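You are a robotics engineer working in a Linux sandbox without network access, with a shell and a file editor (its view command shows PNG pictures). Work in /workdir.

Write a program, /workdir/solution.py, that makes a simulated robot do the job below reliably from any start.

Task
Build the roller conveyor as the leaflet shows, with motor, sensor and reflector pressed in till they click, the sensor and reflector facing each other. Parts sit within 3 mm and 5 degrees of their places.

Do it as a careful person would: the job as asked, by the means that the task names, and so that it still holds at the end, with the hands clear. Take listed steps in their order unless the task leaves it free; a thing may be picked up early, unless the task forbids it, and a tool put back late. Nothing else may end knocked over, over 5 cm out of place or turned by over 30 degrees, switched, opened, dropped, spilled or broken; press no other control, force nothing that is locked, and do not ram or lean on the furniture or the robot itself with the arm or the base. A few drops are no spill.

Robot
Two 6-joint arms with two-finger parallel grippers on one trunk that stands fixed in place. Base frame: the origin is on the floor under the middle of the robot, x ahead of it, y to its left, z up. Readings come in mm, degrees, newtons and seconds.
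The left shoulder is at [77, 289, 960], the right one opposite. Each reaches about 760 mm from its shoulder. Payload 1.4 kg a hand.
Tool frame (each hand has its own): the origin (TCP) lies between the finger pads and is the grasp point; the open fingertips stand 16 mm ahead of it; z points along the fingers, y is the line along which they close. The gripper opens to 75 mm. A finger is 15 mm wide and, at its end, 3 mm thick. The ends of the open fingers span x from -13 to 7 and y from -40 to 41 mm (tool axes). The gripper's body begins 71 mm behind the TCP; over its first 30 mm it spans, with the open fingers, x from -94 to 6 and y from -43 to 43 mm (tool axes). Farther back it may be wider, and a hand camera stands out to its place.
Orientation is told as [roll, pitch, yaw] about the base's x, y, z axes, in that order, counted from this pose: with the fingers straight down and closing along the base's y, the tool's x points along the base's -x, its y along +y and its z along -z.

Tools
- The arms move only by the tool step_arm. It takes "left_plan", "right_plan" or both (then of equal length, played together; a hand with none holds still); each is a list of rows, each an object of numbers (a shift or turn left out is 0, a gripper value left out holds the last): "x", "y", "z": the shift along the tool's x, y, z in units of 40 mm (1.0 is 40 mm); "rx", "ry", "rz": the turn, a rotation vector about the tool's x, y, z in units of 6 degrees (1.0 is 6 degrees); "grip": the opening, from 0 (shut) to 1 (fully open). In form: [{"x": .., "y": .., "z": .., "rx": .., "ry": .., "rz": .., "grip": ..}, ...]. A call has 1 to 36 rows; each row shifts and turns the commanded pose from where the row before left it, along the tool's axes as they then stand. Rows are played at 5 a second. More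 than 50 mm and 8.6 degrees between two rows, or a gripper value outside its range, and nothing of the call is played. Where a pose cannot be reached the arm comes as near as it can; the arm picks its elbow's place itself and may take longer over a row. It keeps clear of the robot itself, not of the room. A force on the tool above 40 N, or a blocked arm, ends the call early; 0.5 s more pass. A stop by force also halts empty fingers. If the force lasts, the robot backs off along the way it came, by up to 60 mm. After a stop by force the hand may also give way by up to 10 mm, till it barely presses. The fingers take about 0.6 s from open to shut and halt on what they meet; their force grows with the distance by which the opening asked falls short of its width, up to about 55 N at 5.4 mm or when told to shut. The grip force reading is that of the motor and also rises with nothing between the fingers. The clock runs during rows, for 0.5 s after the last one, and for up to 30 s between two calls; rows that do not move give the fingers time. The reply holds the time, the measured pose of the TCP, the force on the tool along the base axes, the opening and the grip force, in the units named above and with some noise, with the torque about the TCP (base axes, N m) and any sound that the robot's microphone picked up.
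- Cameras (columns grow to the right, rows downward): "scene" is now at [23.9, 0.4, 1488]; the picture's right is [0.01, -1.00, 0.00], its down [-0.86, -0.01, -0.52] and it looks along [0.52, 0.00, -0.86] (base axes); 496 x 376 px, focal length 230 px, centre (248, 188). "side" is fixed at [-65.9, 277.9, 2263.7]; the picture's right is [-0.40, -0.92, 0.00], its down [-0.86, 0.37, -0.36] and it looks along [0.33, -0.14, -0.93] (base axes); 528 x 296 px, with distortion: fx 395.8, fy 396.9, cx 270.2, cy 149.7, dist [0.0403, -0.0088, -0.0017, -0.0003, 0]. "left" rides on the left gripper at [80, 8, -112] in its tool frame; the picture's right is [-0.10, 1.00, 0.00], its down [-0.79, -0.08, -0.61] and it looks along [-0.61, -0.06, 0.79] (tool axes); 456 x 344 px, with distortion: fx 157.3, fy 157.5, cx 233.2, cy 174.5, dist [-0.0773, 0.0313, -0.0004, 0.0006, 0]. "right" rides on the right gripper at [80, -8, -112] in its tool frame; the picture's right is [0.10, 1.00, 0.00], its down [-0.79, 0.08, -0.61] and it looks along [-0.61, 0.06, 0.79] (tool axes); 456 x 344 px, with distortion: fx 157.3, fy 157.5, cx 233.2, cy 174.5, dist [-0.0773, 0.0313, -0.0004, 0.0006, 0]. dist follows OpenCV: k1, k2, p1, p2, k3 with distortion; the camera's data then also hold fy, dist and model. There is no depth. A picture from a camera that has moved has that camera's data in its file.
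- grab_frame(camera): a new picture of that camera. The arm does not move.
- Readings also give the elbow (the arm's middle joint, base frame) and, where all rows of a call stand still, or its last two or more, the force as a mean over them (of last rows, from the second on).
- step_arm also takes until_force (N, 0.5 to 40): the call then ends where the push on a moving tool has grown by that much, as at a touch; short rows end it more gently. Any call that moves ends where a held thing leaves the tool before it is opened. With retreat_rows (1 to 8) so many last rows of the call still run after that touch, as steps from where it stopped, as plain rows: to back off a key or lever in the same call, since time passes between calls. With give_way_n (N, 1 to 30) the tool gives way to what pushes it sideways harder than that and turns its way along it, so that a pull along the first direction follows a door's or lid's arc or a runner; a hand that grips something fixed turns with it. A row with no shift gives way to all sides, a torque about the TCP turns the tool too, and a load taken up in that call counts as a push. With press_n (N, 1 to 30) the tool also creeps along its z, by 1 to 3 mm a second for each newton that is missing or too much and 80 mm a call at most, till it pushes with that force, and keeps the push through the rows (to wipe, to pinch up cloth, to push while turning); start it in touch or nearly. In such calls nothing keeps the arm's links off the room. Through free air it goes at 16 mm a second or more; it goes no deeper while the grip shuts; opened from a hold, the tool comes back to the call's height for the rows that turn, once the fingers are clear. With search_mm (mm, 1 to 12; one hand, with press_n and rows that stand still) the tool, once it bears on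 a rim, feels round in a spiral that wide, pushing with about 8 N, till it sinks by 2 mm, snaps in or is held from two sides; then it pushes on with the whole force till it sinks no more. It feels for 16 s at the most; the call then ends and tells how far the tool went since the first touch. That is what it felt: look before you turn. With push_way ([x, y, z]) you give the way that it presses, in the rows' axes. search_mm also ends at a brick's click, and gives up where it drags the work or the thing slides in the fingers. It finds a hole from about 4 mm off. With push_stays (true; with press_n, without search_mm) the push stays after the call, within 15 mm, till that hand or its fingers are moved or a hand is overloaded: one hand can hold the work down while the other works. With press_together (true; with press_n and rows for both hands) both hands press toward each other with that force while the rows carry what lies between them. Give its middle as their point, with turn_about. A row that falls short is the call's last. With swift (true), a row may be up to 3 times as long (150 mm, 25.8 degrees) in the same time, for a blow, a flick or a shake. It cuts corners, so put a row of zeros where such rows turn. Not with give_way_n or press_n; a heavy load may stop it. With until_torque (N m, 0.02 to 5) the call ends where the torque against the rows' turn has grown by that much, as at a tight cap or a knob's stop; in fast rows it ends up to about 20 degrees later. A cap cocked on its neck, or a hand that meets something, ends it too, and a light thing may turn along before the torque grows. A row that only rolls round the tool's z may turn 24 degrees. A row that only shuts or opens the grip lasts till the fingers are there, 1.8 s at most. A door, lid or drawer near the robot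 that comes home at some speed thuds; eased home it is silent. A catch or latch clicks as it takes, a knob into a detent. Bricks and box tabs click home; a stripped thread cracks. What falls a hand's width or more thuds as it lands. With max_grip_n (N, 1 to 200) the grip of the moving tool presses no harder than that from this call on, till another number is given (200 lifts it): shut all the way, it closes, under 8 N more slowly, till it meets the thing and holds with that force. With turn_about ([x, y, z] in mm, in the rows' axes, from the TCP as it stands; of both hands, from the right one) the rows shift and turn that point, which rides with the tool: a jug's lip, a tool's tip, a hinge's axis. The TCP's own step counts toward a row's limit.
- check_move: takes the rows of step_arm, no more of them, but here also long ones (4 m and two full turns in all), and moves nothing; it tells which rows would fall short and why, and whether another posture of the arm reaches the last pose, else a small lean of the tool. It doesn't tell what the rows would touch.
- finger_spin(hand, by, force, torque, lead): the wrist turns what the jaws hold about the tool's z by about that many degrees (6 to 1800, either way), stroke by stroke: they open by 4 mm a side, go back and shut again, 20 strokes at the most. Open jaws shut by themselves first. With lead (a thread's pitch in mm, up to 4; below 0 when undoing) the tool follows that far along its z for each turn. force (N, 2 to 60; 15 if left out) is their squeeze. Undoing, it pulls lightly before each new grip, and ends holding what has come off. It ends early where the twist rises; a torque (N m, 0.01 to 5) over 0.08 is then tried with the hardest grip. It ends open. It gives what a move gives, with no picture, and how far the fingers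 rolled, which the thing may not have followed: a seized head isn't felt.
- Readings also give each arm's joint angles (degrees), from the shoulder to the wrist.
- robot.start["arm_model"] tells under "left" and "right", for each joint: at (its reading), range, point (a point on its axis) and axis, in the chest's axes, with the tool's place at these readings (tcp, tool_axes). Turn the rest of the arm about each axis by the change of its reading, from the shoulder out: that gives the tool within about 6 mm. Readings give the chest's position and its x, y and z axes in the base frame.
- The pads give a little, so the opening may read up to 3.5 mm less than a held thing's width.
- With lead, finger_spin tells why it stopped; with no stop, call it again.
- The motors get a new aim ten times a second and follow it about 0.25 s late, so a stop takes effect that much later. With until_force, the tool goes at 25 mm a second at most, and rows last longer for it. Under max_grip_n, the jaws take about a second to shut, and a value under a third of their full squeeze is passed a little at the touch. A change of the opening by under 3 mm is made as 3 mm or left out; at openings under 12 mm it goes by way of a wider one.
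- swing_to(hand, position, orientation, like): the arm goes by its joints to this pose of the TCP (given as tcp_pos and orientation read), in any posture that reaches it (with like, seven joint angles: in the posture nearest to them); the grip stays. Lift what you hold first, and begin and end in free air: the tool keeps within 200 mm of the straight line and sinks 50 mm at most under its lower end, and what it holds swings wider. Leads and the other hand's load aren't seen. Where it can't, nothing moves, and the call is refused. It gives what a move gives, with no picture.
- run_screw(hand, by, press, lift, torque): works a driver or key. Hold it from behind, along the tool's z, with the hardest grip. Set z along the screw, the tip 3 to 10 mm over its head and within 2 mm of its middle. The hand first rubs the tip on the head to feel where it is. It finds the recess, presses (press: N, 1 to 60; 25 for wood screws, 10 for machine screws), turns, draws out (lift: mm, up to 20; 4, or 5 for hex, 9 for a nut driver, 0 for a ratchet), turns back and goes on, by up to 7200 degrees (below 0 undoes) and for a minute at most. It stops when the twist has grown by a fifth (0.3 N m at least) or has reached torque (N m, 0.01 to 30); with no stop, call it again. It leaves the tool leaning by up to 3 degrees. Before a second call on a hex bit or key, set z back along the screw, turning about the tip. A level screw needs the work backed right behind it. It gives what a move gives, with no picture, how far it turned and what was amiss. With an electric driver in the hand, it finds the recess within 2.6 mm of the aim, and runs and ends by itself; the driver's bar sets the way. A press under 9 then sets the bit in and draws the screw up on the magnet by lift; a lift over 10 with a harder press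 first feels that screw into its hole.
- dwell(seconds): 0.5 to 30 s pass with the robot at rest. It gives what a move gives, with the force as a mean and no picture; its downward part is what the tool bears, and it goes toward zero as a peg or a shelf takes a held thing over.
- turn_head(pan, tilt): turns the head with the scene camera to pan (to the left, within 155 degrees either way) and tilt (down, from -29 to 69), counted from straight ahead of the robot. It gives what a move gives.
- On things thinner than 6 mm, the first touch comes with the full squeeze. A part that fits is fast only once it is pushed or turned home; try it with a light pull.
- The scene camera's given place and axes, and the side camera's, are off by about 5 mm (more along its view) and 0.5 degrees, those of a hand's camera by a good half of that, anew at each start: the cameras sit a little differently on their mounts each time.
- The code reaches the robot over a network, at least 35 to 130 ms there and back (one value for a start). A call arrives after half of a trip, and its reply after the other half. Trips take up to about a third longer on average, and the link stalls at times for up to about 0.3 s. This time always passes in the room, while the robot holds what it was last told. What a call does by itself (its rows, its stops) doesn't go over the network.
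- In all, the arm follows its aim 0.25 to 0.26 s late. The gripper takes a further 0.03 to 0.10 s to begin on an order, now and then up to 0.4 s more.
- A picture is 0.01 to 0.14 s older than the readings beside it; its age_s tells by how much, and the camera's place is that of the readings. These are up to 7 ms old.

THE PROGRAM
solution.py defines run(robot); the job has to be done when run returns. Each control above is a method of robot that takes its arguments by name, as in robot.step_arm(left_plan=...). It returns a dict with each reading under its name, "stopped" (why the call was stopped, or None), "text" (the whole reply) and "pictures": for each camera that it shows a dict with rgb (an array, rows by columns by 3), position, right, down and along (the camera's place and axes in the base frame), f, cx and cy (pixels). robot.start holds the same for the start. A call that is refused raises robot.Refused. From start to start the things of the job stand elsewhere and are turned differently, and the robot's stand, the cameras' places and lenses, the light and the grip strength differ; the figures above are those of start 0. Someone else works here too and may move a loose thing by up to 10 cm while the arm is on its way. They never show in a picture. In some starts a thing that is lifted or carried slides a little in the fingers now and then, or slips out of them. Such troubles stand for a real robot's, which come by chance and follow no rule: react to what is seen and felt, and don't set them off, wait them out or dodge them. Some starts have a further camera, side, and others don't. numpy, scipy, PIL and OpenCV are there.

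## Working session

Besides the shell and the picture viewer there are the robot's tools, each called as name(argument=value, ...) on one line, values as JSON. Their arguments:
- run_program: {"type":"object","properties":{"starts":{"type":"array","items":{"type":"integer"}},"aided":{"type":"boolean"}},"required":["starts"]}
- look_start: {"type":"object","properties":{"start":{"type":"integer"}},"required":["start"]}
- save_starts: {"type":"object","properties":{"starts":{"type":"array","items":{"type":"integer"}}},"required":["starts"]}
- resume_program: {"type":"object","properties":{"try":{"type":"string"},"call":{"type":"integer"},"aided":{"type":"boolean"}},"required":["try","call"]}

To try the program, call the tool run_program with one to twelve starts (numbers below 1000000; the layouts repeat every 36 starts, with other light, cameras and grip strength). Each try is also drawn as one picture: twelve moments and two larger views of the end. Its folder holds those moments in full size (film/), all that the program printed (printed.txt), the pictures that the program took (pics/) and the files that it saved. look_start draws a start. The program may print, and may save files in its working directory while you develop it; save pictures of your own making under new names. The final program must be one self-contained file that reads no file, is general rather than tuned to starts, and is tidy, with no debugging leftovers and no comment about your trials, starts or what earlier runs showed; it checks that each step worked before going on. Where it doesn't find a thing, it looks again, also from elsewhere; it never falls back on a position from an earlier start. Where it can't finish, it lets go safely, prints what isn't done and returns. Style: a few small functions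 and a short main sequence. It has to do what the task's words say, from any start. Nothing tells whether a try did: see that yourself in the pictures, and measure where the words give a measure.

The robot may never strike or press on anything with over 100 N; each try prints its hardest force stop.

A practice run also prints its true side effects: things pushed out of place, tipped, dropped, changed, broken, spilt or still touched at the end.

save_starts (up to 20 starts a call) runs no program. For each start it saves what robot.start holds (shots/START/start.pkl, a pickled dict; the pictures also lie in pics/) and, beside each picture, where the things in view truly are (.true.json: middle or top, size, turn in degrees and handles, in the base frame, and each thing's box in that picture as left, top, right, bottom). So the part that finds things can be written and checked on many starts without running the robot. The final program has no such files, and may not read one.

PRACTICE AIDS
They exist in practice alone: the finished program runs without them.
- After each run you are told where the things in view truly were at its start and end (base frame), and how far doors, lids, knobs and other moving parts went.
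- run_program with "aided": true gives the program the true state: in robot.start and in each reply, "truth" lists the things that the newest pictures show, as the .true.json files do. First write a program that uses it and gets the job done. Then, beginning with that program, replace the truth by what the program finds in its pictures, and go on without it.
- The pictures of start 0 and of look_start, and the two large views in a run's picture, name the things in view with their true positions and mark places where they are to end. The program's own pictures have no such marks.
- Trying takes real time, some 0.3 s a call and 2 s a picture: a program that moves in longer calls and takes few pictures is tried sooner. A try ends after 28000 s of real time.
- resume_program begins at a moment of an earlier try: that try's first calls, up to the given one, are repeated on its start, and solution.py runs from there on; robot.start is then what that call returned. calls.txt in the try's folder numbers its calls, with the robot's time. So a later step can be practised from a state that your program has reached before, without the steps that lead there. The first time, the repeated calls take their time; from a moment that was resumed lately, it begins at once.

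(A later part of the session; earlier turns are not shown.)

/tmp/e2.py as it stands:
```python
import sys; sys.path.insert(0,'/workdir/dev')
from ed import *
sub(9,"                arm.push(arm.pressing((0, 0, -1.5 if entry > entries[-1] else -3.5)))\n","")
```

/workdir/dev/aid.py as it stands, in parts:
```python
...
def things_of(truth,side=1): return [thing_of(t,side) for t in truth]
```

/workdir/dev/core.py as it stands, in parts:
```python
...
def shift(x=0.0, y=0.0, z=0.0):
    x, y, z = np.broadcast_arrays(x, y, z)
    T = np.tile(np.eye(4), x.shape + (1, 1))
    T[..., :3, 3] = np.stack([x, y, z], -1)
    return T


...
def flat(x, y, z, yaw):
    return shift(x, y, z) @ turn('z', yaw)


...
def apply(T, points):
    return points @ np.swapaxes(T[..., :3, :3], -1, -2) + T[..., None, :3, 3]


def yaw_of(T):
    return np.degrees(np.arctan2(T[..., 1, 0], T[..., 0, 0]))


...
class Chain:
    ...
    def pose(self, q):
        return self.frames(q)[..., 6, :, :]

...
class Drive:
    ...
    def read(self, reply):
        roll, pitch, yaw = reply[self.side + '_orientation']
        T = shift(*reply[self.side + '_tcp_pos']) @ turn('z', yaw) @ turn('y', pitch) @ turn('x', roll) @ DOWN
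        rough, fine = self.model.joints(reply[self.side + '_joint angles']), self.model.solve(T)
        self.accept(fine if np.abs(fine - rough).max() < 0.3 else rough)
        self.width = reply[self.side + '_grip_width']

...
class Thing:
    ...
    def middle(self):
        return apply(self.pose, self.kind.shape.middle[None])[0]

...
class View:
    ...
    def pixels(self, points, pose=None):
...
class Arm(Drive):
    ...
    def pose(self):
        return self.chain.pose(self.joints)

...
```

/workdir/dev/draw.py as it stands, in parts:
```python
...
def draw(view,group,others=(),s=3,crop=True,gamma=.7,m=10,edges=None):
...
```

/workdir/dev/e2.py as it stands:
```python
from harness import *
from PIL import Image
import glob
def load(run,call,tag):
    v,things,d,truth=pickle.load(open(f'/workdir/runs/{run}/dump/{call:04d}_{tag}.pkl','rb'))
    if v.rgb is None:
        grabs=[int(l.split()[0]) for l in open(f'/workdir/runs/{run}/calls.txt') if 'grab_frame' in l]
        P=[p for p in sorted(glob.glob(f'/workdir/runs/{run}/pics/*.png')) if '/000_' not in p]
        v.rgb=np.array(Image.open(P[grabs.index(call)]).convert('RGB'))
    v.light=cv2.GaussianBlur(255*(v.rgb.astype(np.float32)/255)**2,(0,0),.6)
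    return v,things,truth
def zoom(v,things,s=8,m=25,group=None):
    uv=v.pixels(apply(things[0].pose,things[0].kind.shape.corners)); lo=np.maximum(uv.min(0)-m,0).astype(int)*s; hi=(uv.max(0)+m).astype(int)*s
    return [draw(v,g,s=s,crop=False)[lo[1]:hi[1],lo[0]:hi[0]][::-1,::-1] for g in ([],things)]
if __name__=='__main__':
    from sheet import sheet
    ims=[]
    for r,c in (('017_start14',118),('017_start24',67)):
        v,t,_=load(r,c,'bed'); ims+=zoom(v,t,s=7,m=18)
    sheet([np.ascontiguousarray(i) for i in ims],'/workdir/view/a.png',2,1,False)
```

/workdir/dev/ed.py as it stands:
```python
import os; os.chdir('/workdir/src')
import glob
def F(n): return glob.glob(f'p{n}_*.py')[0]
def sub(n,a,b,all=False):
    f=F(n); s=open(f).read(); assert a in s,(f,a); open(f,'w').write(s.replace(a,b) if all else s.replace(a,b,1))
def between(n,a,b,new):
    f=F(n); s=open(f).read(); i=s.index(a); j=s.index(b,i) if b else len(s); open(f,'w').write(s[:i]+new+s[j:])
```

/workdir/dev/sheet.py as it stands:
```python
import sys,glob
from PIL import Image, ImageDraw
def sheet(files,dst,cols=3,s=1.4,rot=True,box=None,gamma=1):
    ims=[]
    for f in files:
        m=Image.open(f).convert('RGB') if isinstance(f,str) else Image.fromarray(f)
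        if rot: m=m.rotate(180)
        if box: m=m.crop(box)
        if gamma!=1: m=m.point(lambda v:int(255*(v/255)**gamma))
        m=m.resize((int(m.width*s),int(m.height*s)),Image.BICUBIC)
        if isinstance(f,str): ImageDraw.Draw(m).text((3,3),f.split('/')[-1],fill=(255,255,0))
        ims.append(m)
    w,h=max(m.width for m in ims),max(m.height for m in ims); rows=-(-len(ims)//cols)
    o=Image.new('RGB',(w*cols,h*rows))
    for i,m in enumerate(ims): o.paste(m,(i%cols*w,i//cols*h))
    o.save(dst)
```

View /workdir/view/a.png

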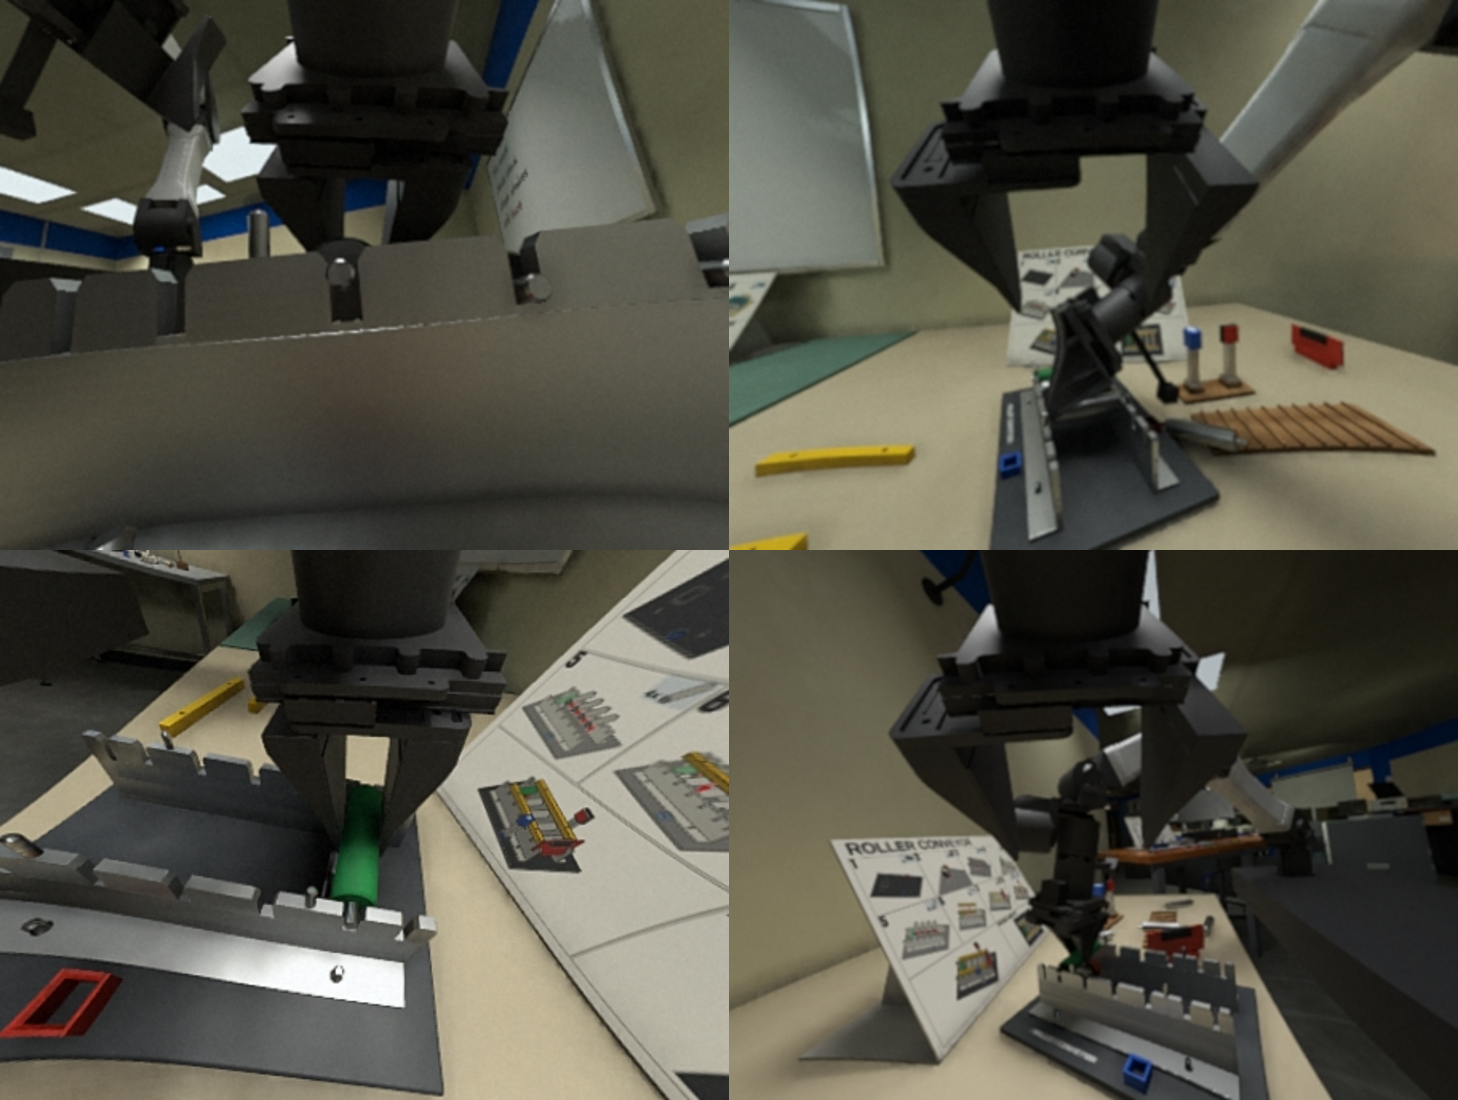

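```bash
cd /workdir/dev; cat > ce3.py <<'EOF'
import glob,re,sys,numpy as np
for f in sorted(glob.glob(f'/workdir/runs/{sys.argv[1]}_start*/notes.txt')):
    L=open(f).read().splitlines(); E=[l for l in L if ' END ' in l]
    if not E: continue
    E=E[0].split('END ')[1].split(' | '); step=-1; out=[]
    for l in L:
        w=l.split()
        if w[2]=='STEP': step=int(w[3])
        if step in (3,4,5,6,7,10):
            if w[2]=='centre': c=float(re.findall(r'\[(.*?)\]',l)[1].split()[0])
            if w[2]=='check':
                k=float(re.search(r'\[(.*?)\]',l)[1].split()[0]); t=float(re.search(r'true \[(.*?)\]',l)[1].split()[1]); e=float(E[step].split()[-3].split(',')[1])
                out.append(f'{c:4.1f} {k:4.1f} T{t:4.1f} E{e:4.1f}')
    print(f.split('/')[-2][9:],' | '.join(out))
EOF
python ce3.py 033; awk '$1>=100 && $1<=135' ../runs/033_start102/notes.txt | grep -vE "twins|nudge" | cut -c1-200 | tail -22; grep -E " take motor| room " ../runs/032_start66/notes.txt | head -2
```

```text
103  0.5  0.9 T 0.9 E 0.9 | -0.4  0.5 T 1.6 E 2.1 |  1.2  1.1 T 2.2 E 2.2 |  1.0 -0.4 T 1.6 E 1.6 |  0.2 -0.3 T 2.2 E 1.3 | -0.5  0.2 T 0.2 E 0.2
72 -1.1 -0.9 T-2.1 E 1.0 | -0.7 -0.3 T-0.6 E-0.6 | -1.0 -0.8 T-2.1 E-0.1 | -0.7 -1.1 T-1.5 E-1.5 | -0.3 -1.6 T-1.1 E-1.1 |  0.3  0.5 T 0.7 E 0.7
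74 -1.0 -1.5 T-1.5 E 0.5 | -0.4 -1.2 T-2.2 E-0.2 | -1.0 -1.8 T-1.1 E 0.0 | -1.4 -2.6 T-1.6 E 0.3 |  1.5  0.7 T-0.5 E 0.5 |  1.7  0.2 T 1.6 E 1.6
75 -0.2 -0.4 T-0.6 E 0.4 | -0.1 -0.4 T-0.3 E 0.7 | -0.1 -0.2 T 0.0 E 1.0 | -0.7 -0.4 T-0.7 E-0.7 | -0.9 -1.2 T-0.4 E-0.4 | -0.1 -1.1 T-0.9 E-0.9
77 -0.3  0.7 T 1.4 E 1.6 |  0.1  0.4 T 1.7 E 0.7 | -0.8  0.9 T 1.0 E 1.2 | -1.1  0.5 T 0.3 E 0.3 |  0.3  1.1 T 2.7 E 1.8 |  0.5  0.4 T 1.1 E 1.1
80 -0.9 -1.1 T-0.2 E-0.2 |  1.0  1.0 T 1.4 E 1.4 |  0.5  0.8 T 2.0 E 2.0 |  1.2  1.5 T 0.6 E 1.6 | -0.3  0.4 T 0.2 E 0.2 |  1.2  0.9 T 1.3 E 1.3
82  2.1  0.8 T 1.6 E 1.5 |  0.3  0.8 T 0.7 E 0.7 | -0.3  0.7 T-2.1 E-2.1 |  0.2  0.3 T-2.8 E-1.8 |  0.4  1.1 T 0.5 E 0.5 |  0.1 -0.2 T-0.5 E-0.5
83  0.1  1.2 T 2.0 E 2.0 | -1.1 -1.6 T-1.6 E-1.6 |  0.5  0.5 T 1.0 E 1.0 | -0.5  1.3 T 1.5 E 1.5 |  1.2  0.1 T 1.0 E 1.0 |  1.2  2.2 T 1.7 E 1.7
88  0.8  1.3 T 3.2 E 3.2 | -0.7  0.7 T 2.6 E 2.6 | -0.8  1.2 T 2.0 E 2.0 | -0.4  1.4 T 2.4 E 2.4 |  0.3  0.2 T-0.2 E-0.2 |  0.9  1.9 T 0.7 E 0.7
97  0.7 -1.1 T-1.8 E-1.8 |  0.8 -0.3 T-0.5 E-0.5 |  1.0 -0.4 T-2.2 E-2.2 |  0.7  0.1 T-0.7 E-0.7 | -0.6  0.9 T-2.6 E-1.6 | -1.0 -2.3 T-2.1 E-2.1
108 266s refresh stand 0.78 1.18 2.46 off [-8.1 -7.9 -0.7]
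108 266s refresh sensor 0.95 0.88 5.47 off [-3.4 -4.7 -3.1]
108 266s refresh reflector 1.00 0.92 3.04 off [-5.9 -7.5 -1.3]
108 266s spot [318.5 -434.6 750.3] steel roller 1
111 271s refresh steel roller 1.00 0.97 5.18 off [-9.9 -9.4 -0.3]
111 271s refresh end stop 1.00 1.06 1.42 off [-8.6 -9.6 -0.4]
111 271s refresh drive roller 1.00 1.10 3.79 off [-9.9 -13.0 1.1]
111 271s spot [547.1 -450.4 750.7] steel roller 1
114 281s refresh motor 1.00 0.90 1.23 off [-8.3 -6.7 -1.6]
114 281s room [inf] [motor]
114 281s take motor inf left 0 None
114 281s TROUBLE no way to grasp the motor
121 303s follow 1.17 0.25 off [-5.5 -6.2 -1.4]
125 314s refresh motor 1.00 0.83 3.19 off [-5.5 -5.6 -2.0]
125 314s refresh cradle 0.84 1.20 4.12 off [-7.9 -7.2 -0.3]
125 314s refresh steel roller 1.00 0.71 3.18 off [-8.5 -5.7 0.3]
125 314s room [47.67] [motor]
125 314s take motor 47.67 right 142 44.00
131 342s refresh motor 0.81 0.99 3.85 off [-8.7 -6.2 -0.3]
131 342s refresh steel roller 1.00 1.04 2.05 off [-6.4 -6.4 -0.7]
132 344s EVENT step_arm [right hand out of reach, approached as far as the arm can: row 7 (row 7: the arm would meet the robot's body; short by 6.0 mm and 0.0 degrees)]
133 345s TROUBLE the right arm was held up
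143 325s room [24.76] [motor]
143 325s take motor 24.76 left 142 44.00
```

```bash
cd /workdir/dev; cat > ce4.py <<'EOF'
from e2 import *
import sys,re,core
from scipy.optimize import least_squares
core.note=lambda *a,**k:None
def true_bed(run):
    """best bed pose from the last check dump"""
    f=sorted(glob.glob(f'/workdir/runs/{run}/dump/*_check.pkl')+glob.glob(f'/workdir/runs/{run}/dump/*_both.pkl')); T={}
    for g in f[-8:]:
        for t in pickle.load(open(g,'rb'))[3]: T[t['name'],tuple(np.round(np.array(t['centre'])/30))]=t
    T=things_of(T.values()); bed=next(t for t in T if t.kind is BED); rows=[(np.zeros(3),bed.pose[:3,3],np.array([1,1]))]
    for st in STEPS:
        s=Thing(st.kind,st.seat); c=min((t for t in T if t.kind is st.kind),key=lambda t:norm(t.middle-apply(bed.pose,s.middle[None])[0]),default=None)
        if c and norm(c.middle-apply(bed.pose,s.middle[None])[0])<6: rows.append((s.middle,c.middle,np.array([.3,0] if st.kind in(*ROLLERS,STOP) else [.7,.7] if st.kind in CLICKING else [.35,.35])))
    def res(p):
        B=flat(p[0],p[1],0,p[2]); return np.r_[np.concatenate([(apply(inv(B),b[None])[0]-a)[:2]*w for a,b,w in rows]),p[2]-yaw_of(bed.pose)]
    p=least_squares(res,[*bed.pose[:2,3],yaw_of(bed.pose)]).x
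    return flat(p[0],p[1],bed.pose[2,3],p[2]),bed.pose
def cases(prefix):
    for f in sorted(glob.glob(f'/workdir/runs/{prefix}_start*/notes.txt')):
        run=f.split('/')[-2]; L=open(f).read().splitlines()
        if not any(' END ' in l for l in L): continue
        B,B0=true_bed(run); step=-1
        for l in L:
            w=l.split()
            if w[2]=='STEP': step=int(w[3])
            if step in (3,4,5,6,7,10):
                if w[2]=='centre': c=float(re.findall(r'\[(.*?)\]',l)[1].split()[0]); cc=int(w[0])
                if w[2]=='both': both=int(w[0])
                if w[2]=='check': yield run,step,c,float(re.search(r'\[(.*?)\]',l)[1].split()[0]),both,int(w[0]),B,B0
def truth_y(truth,step,B,B0):
    T=things_of(truth); b=next((t for t in T if t.kind is BED),None)
    if b is None or norm(b.pose[:3,3]-B0[:3,3])>.1: return np.nan
    s=Thing(STEPS[step].kind,B@STEPS[step].seat); t=min((t for t in T if t.kind is s.kind),key=lambda t:norm(t.middle-s.middle)); return (inv(B)@shift(*t.middle))[1,3]
if __name__=='__main__':
  R=[]
  for run,step,c,k,both,check,B,B0 in cases(sys.argv[1]):
    v,th,truth=load(run,check,'check'); t=truth_y(truth,step,B,B0); t0=truth_y(load(run,both,'both')[2],step,B,B0)
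    part,asm=th[0],[x for x in th[1:] if x is not th[0]]; bed=next(x for x in asm if x.kind is BED); home=bed.pose@STEPS[step].seat
    part.pose=home
    for _ in range(2): part.pose=fit([v],[part],part.pose,(6,1,.5,.1,.3,.5),COARSE[3:],asm).motion@part.pose
    R.append((c,k,(inv(home)@part.pose)[0,3],t0,t,norm(v.pose[:3,3]-part.middle)))
  R=np.array(R); R=R[np.isfinite(R).all(1)]; np.set_printoptions(precision=2,suppress=True)
  print(len(R),'true rms',R[:,4].std(),'max',np.sort(abs(R[:,4]))[-6:],'moved at release',(R[:,4]-R[:,3]).std(),'dist',np.percentile(R[:,5],[10,50,90]))
  for i,n in enumerate(['centre','check','refit']): print(n,'err',(R[:,i]-R[:,4]).std().round(2),(R[:,i]-R[:,3]).std().round(2),'slope',np.polyfit(R[:,4],R[:,i],1))
EOF
python ce4.py 033
```

```text
60 true rms 1.4994474984076125 max [2.27 2.33 2.33 2.47 2.74 2.76] moved at release 0.4927844685479844 dist [270.33 333.41 426.38]
centre err 1.36 1.43 slope [0.24 0.02]
check err 1.07 1.11 slope [0.49 0.04]
refit err 2.19 2.06 slope [ 0.88 -0.41]
```

```bash
cd /workdir/dev; cat > ce5.py <<'EOF'
from ce4 import *
from sheet import sheet
C=list(cases('033')); rng=np.random.default_rng(1); ims=[]
for i in rng.permutation(len(C))[:12]:
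    run,step,c,k,both,check,B,B0=C[i]
    v,th,truth=load(run,both-1,'bed'); t=truth_y(load(run,both,'both')[2],step,B,B0); bed=next(x for x in th if x.kind is BED)
    part=Thing(STEPS[step].kind,bed.pose@STEPS[step].seat@shift(t)); s=4
    uv=v.pixels(apply(part.pose,part.kind.shape.corners)); ctr=(uv.min(0)+uv.max(0))/2; lo=np.maximum(ctr-[42,52],0).astype(int)*s
    z=draw(v,[part]+[x for x in th[1:] if x.kind is FRAME],th[1:],s=s,crop=False)[lo[1]:lo[1]+104*s,lo[0]:lo[0]+84*s][::-1,::-1]
    z=np.ascontiguousarray(z); cv2.putText(z,f'{run[9:]} {step} c{c} t{t:.1f}',(3,14),0,.5,(255,255,0)); ims.append(z)
sheet(ims,'/workdir/view/a.png',4,1,False)
EOF
python ce5.py
```

```text
(no output)
```

View /workdir/view/a.png

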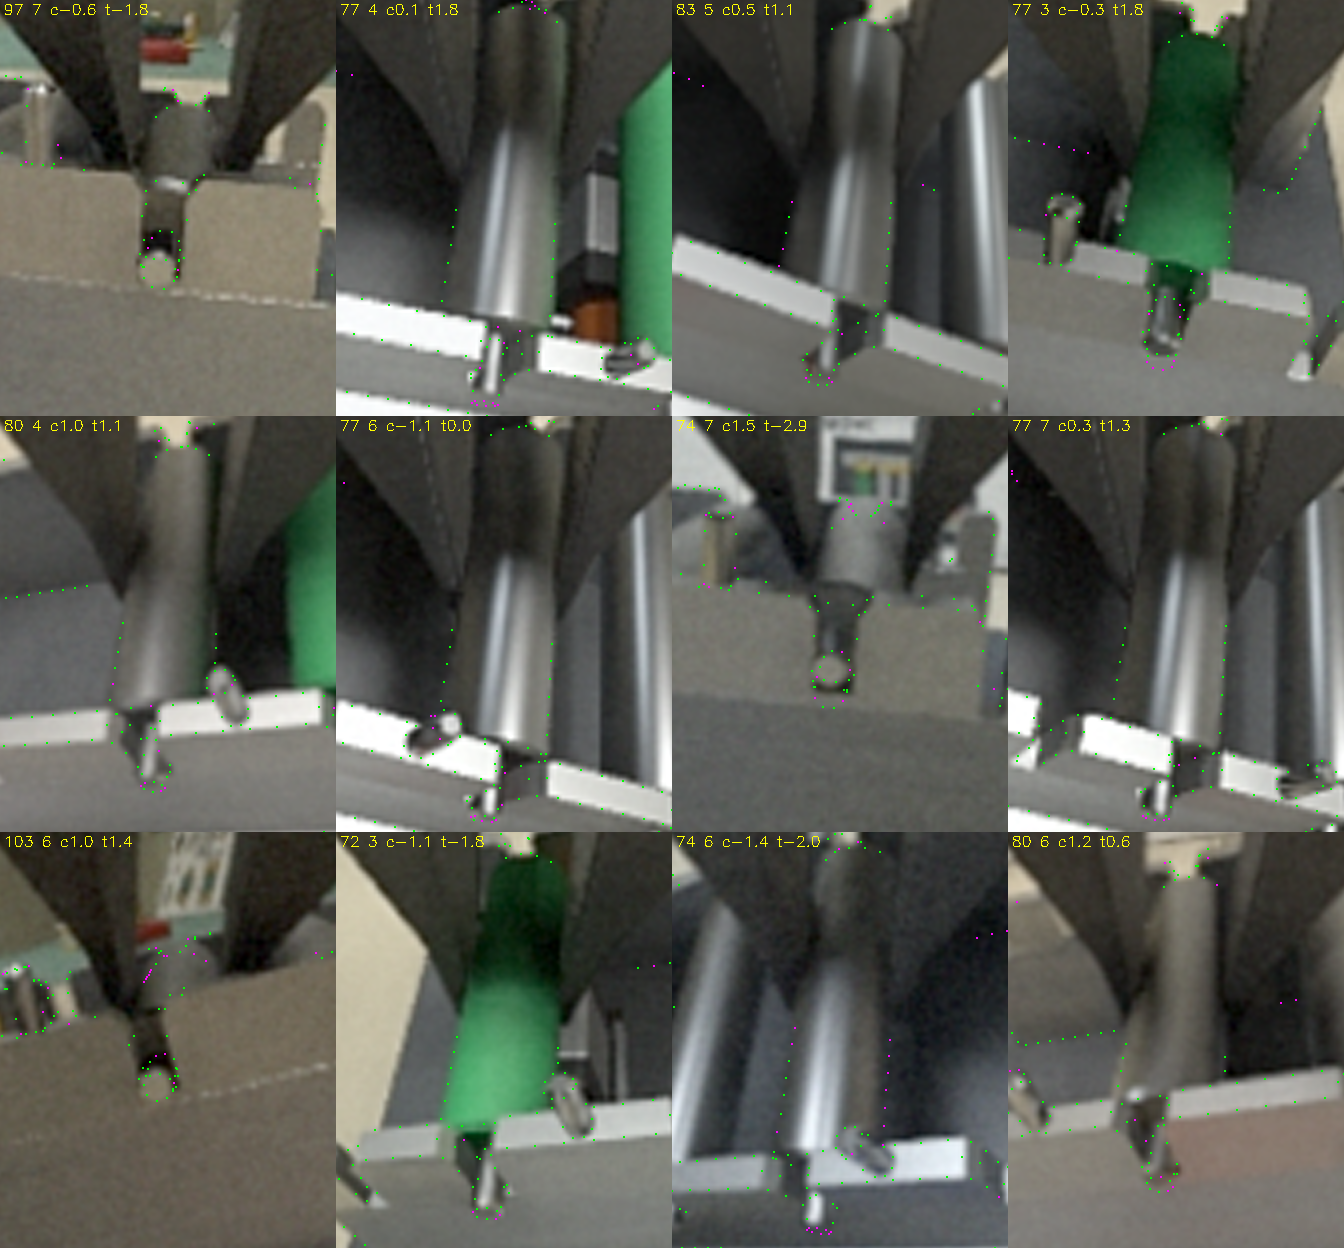

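```bash
cd /workdir; wc -l src/*.py; ls dev | head -100
```

```text
    69 src/p1_base.py
   174 src/p2_arm.py
   281 src/p3_shapes.py
   213 src/p4_plan.py
   142 src/p5_vision.py
   292 src/p6_hand.py
   248 src/p7_find.py
   206 src/p8_cell.py
   588 src/p9_work.py
  2213 total
E
__pycache__
a1.py
aid.py
ba.py
bl.pkl
bl.py
bl2.py
bl3.py
build.py
c1.py
c2.py
c3.py
c4.py
c5.py
c6.py
c7.py
c8.py
c9.py
ce1.py
ce2.py
ce3.py
ce4.py
ce5.py
ck1.py
close.py
col.pkl
core.py
d1.py
d2.py
d3.py
d4.py
d5.py
d6.py
d7.py
d8.py
data.py
di1.py
dr.py
draw.py
e1.py
e2.py
e3.py
ed.py
en1.py
f1.py
f2.py
final.py
fr1.py
fr9.py
ft1.py
gr1.py
harness.py
k1.py
k2.py
kerr.pkl
kin.py
lay.py
lg.py
lo1.py
lo2.py
m0.py
m1.py
m2.py
m3.py
m4.py
m5.py
m6.py
mo1.py
mo2.py
mo3.py
ms1.py
n1.py
n2.py
o1.py
o_frame.pkl
o_ller.pkl
o_otor.pkl
o_rail.pkl
o_stop.pkl
ph1.py
pic.py
pl1.py
pl2.py
pl3.py
plot.py
pr1.py
pr2.py
pr3.py
probe.py
probe2.py
rec.py
ro1.py
rs1.py
rs2.py
run_survey.py
s1.py
s2.py
s3.py
s4.py
```

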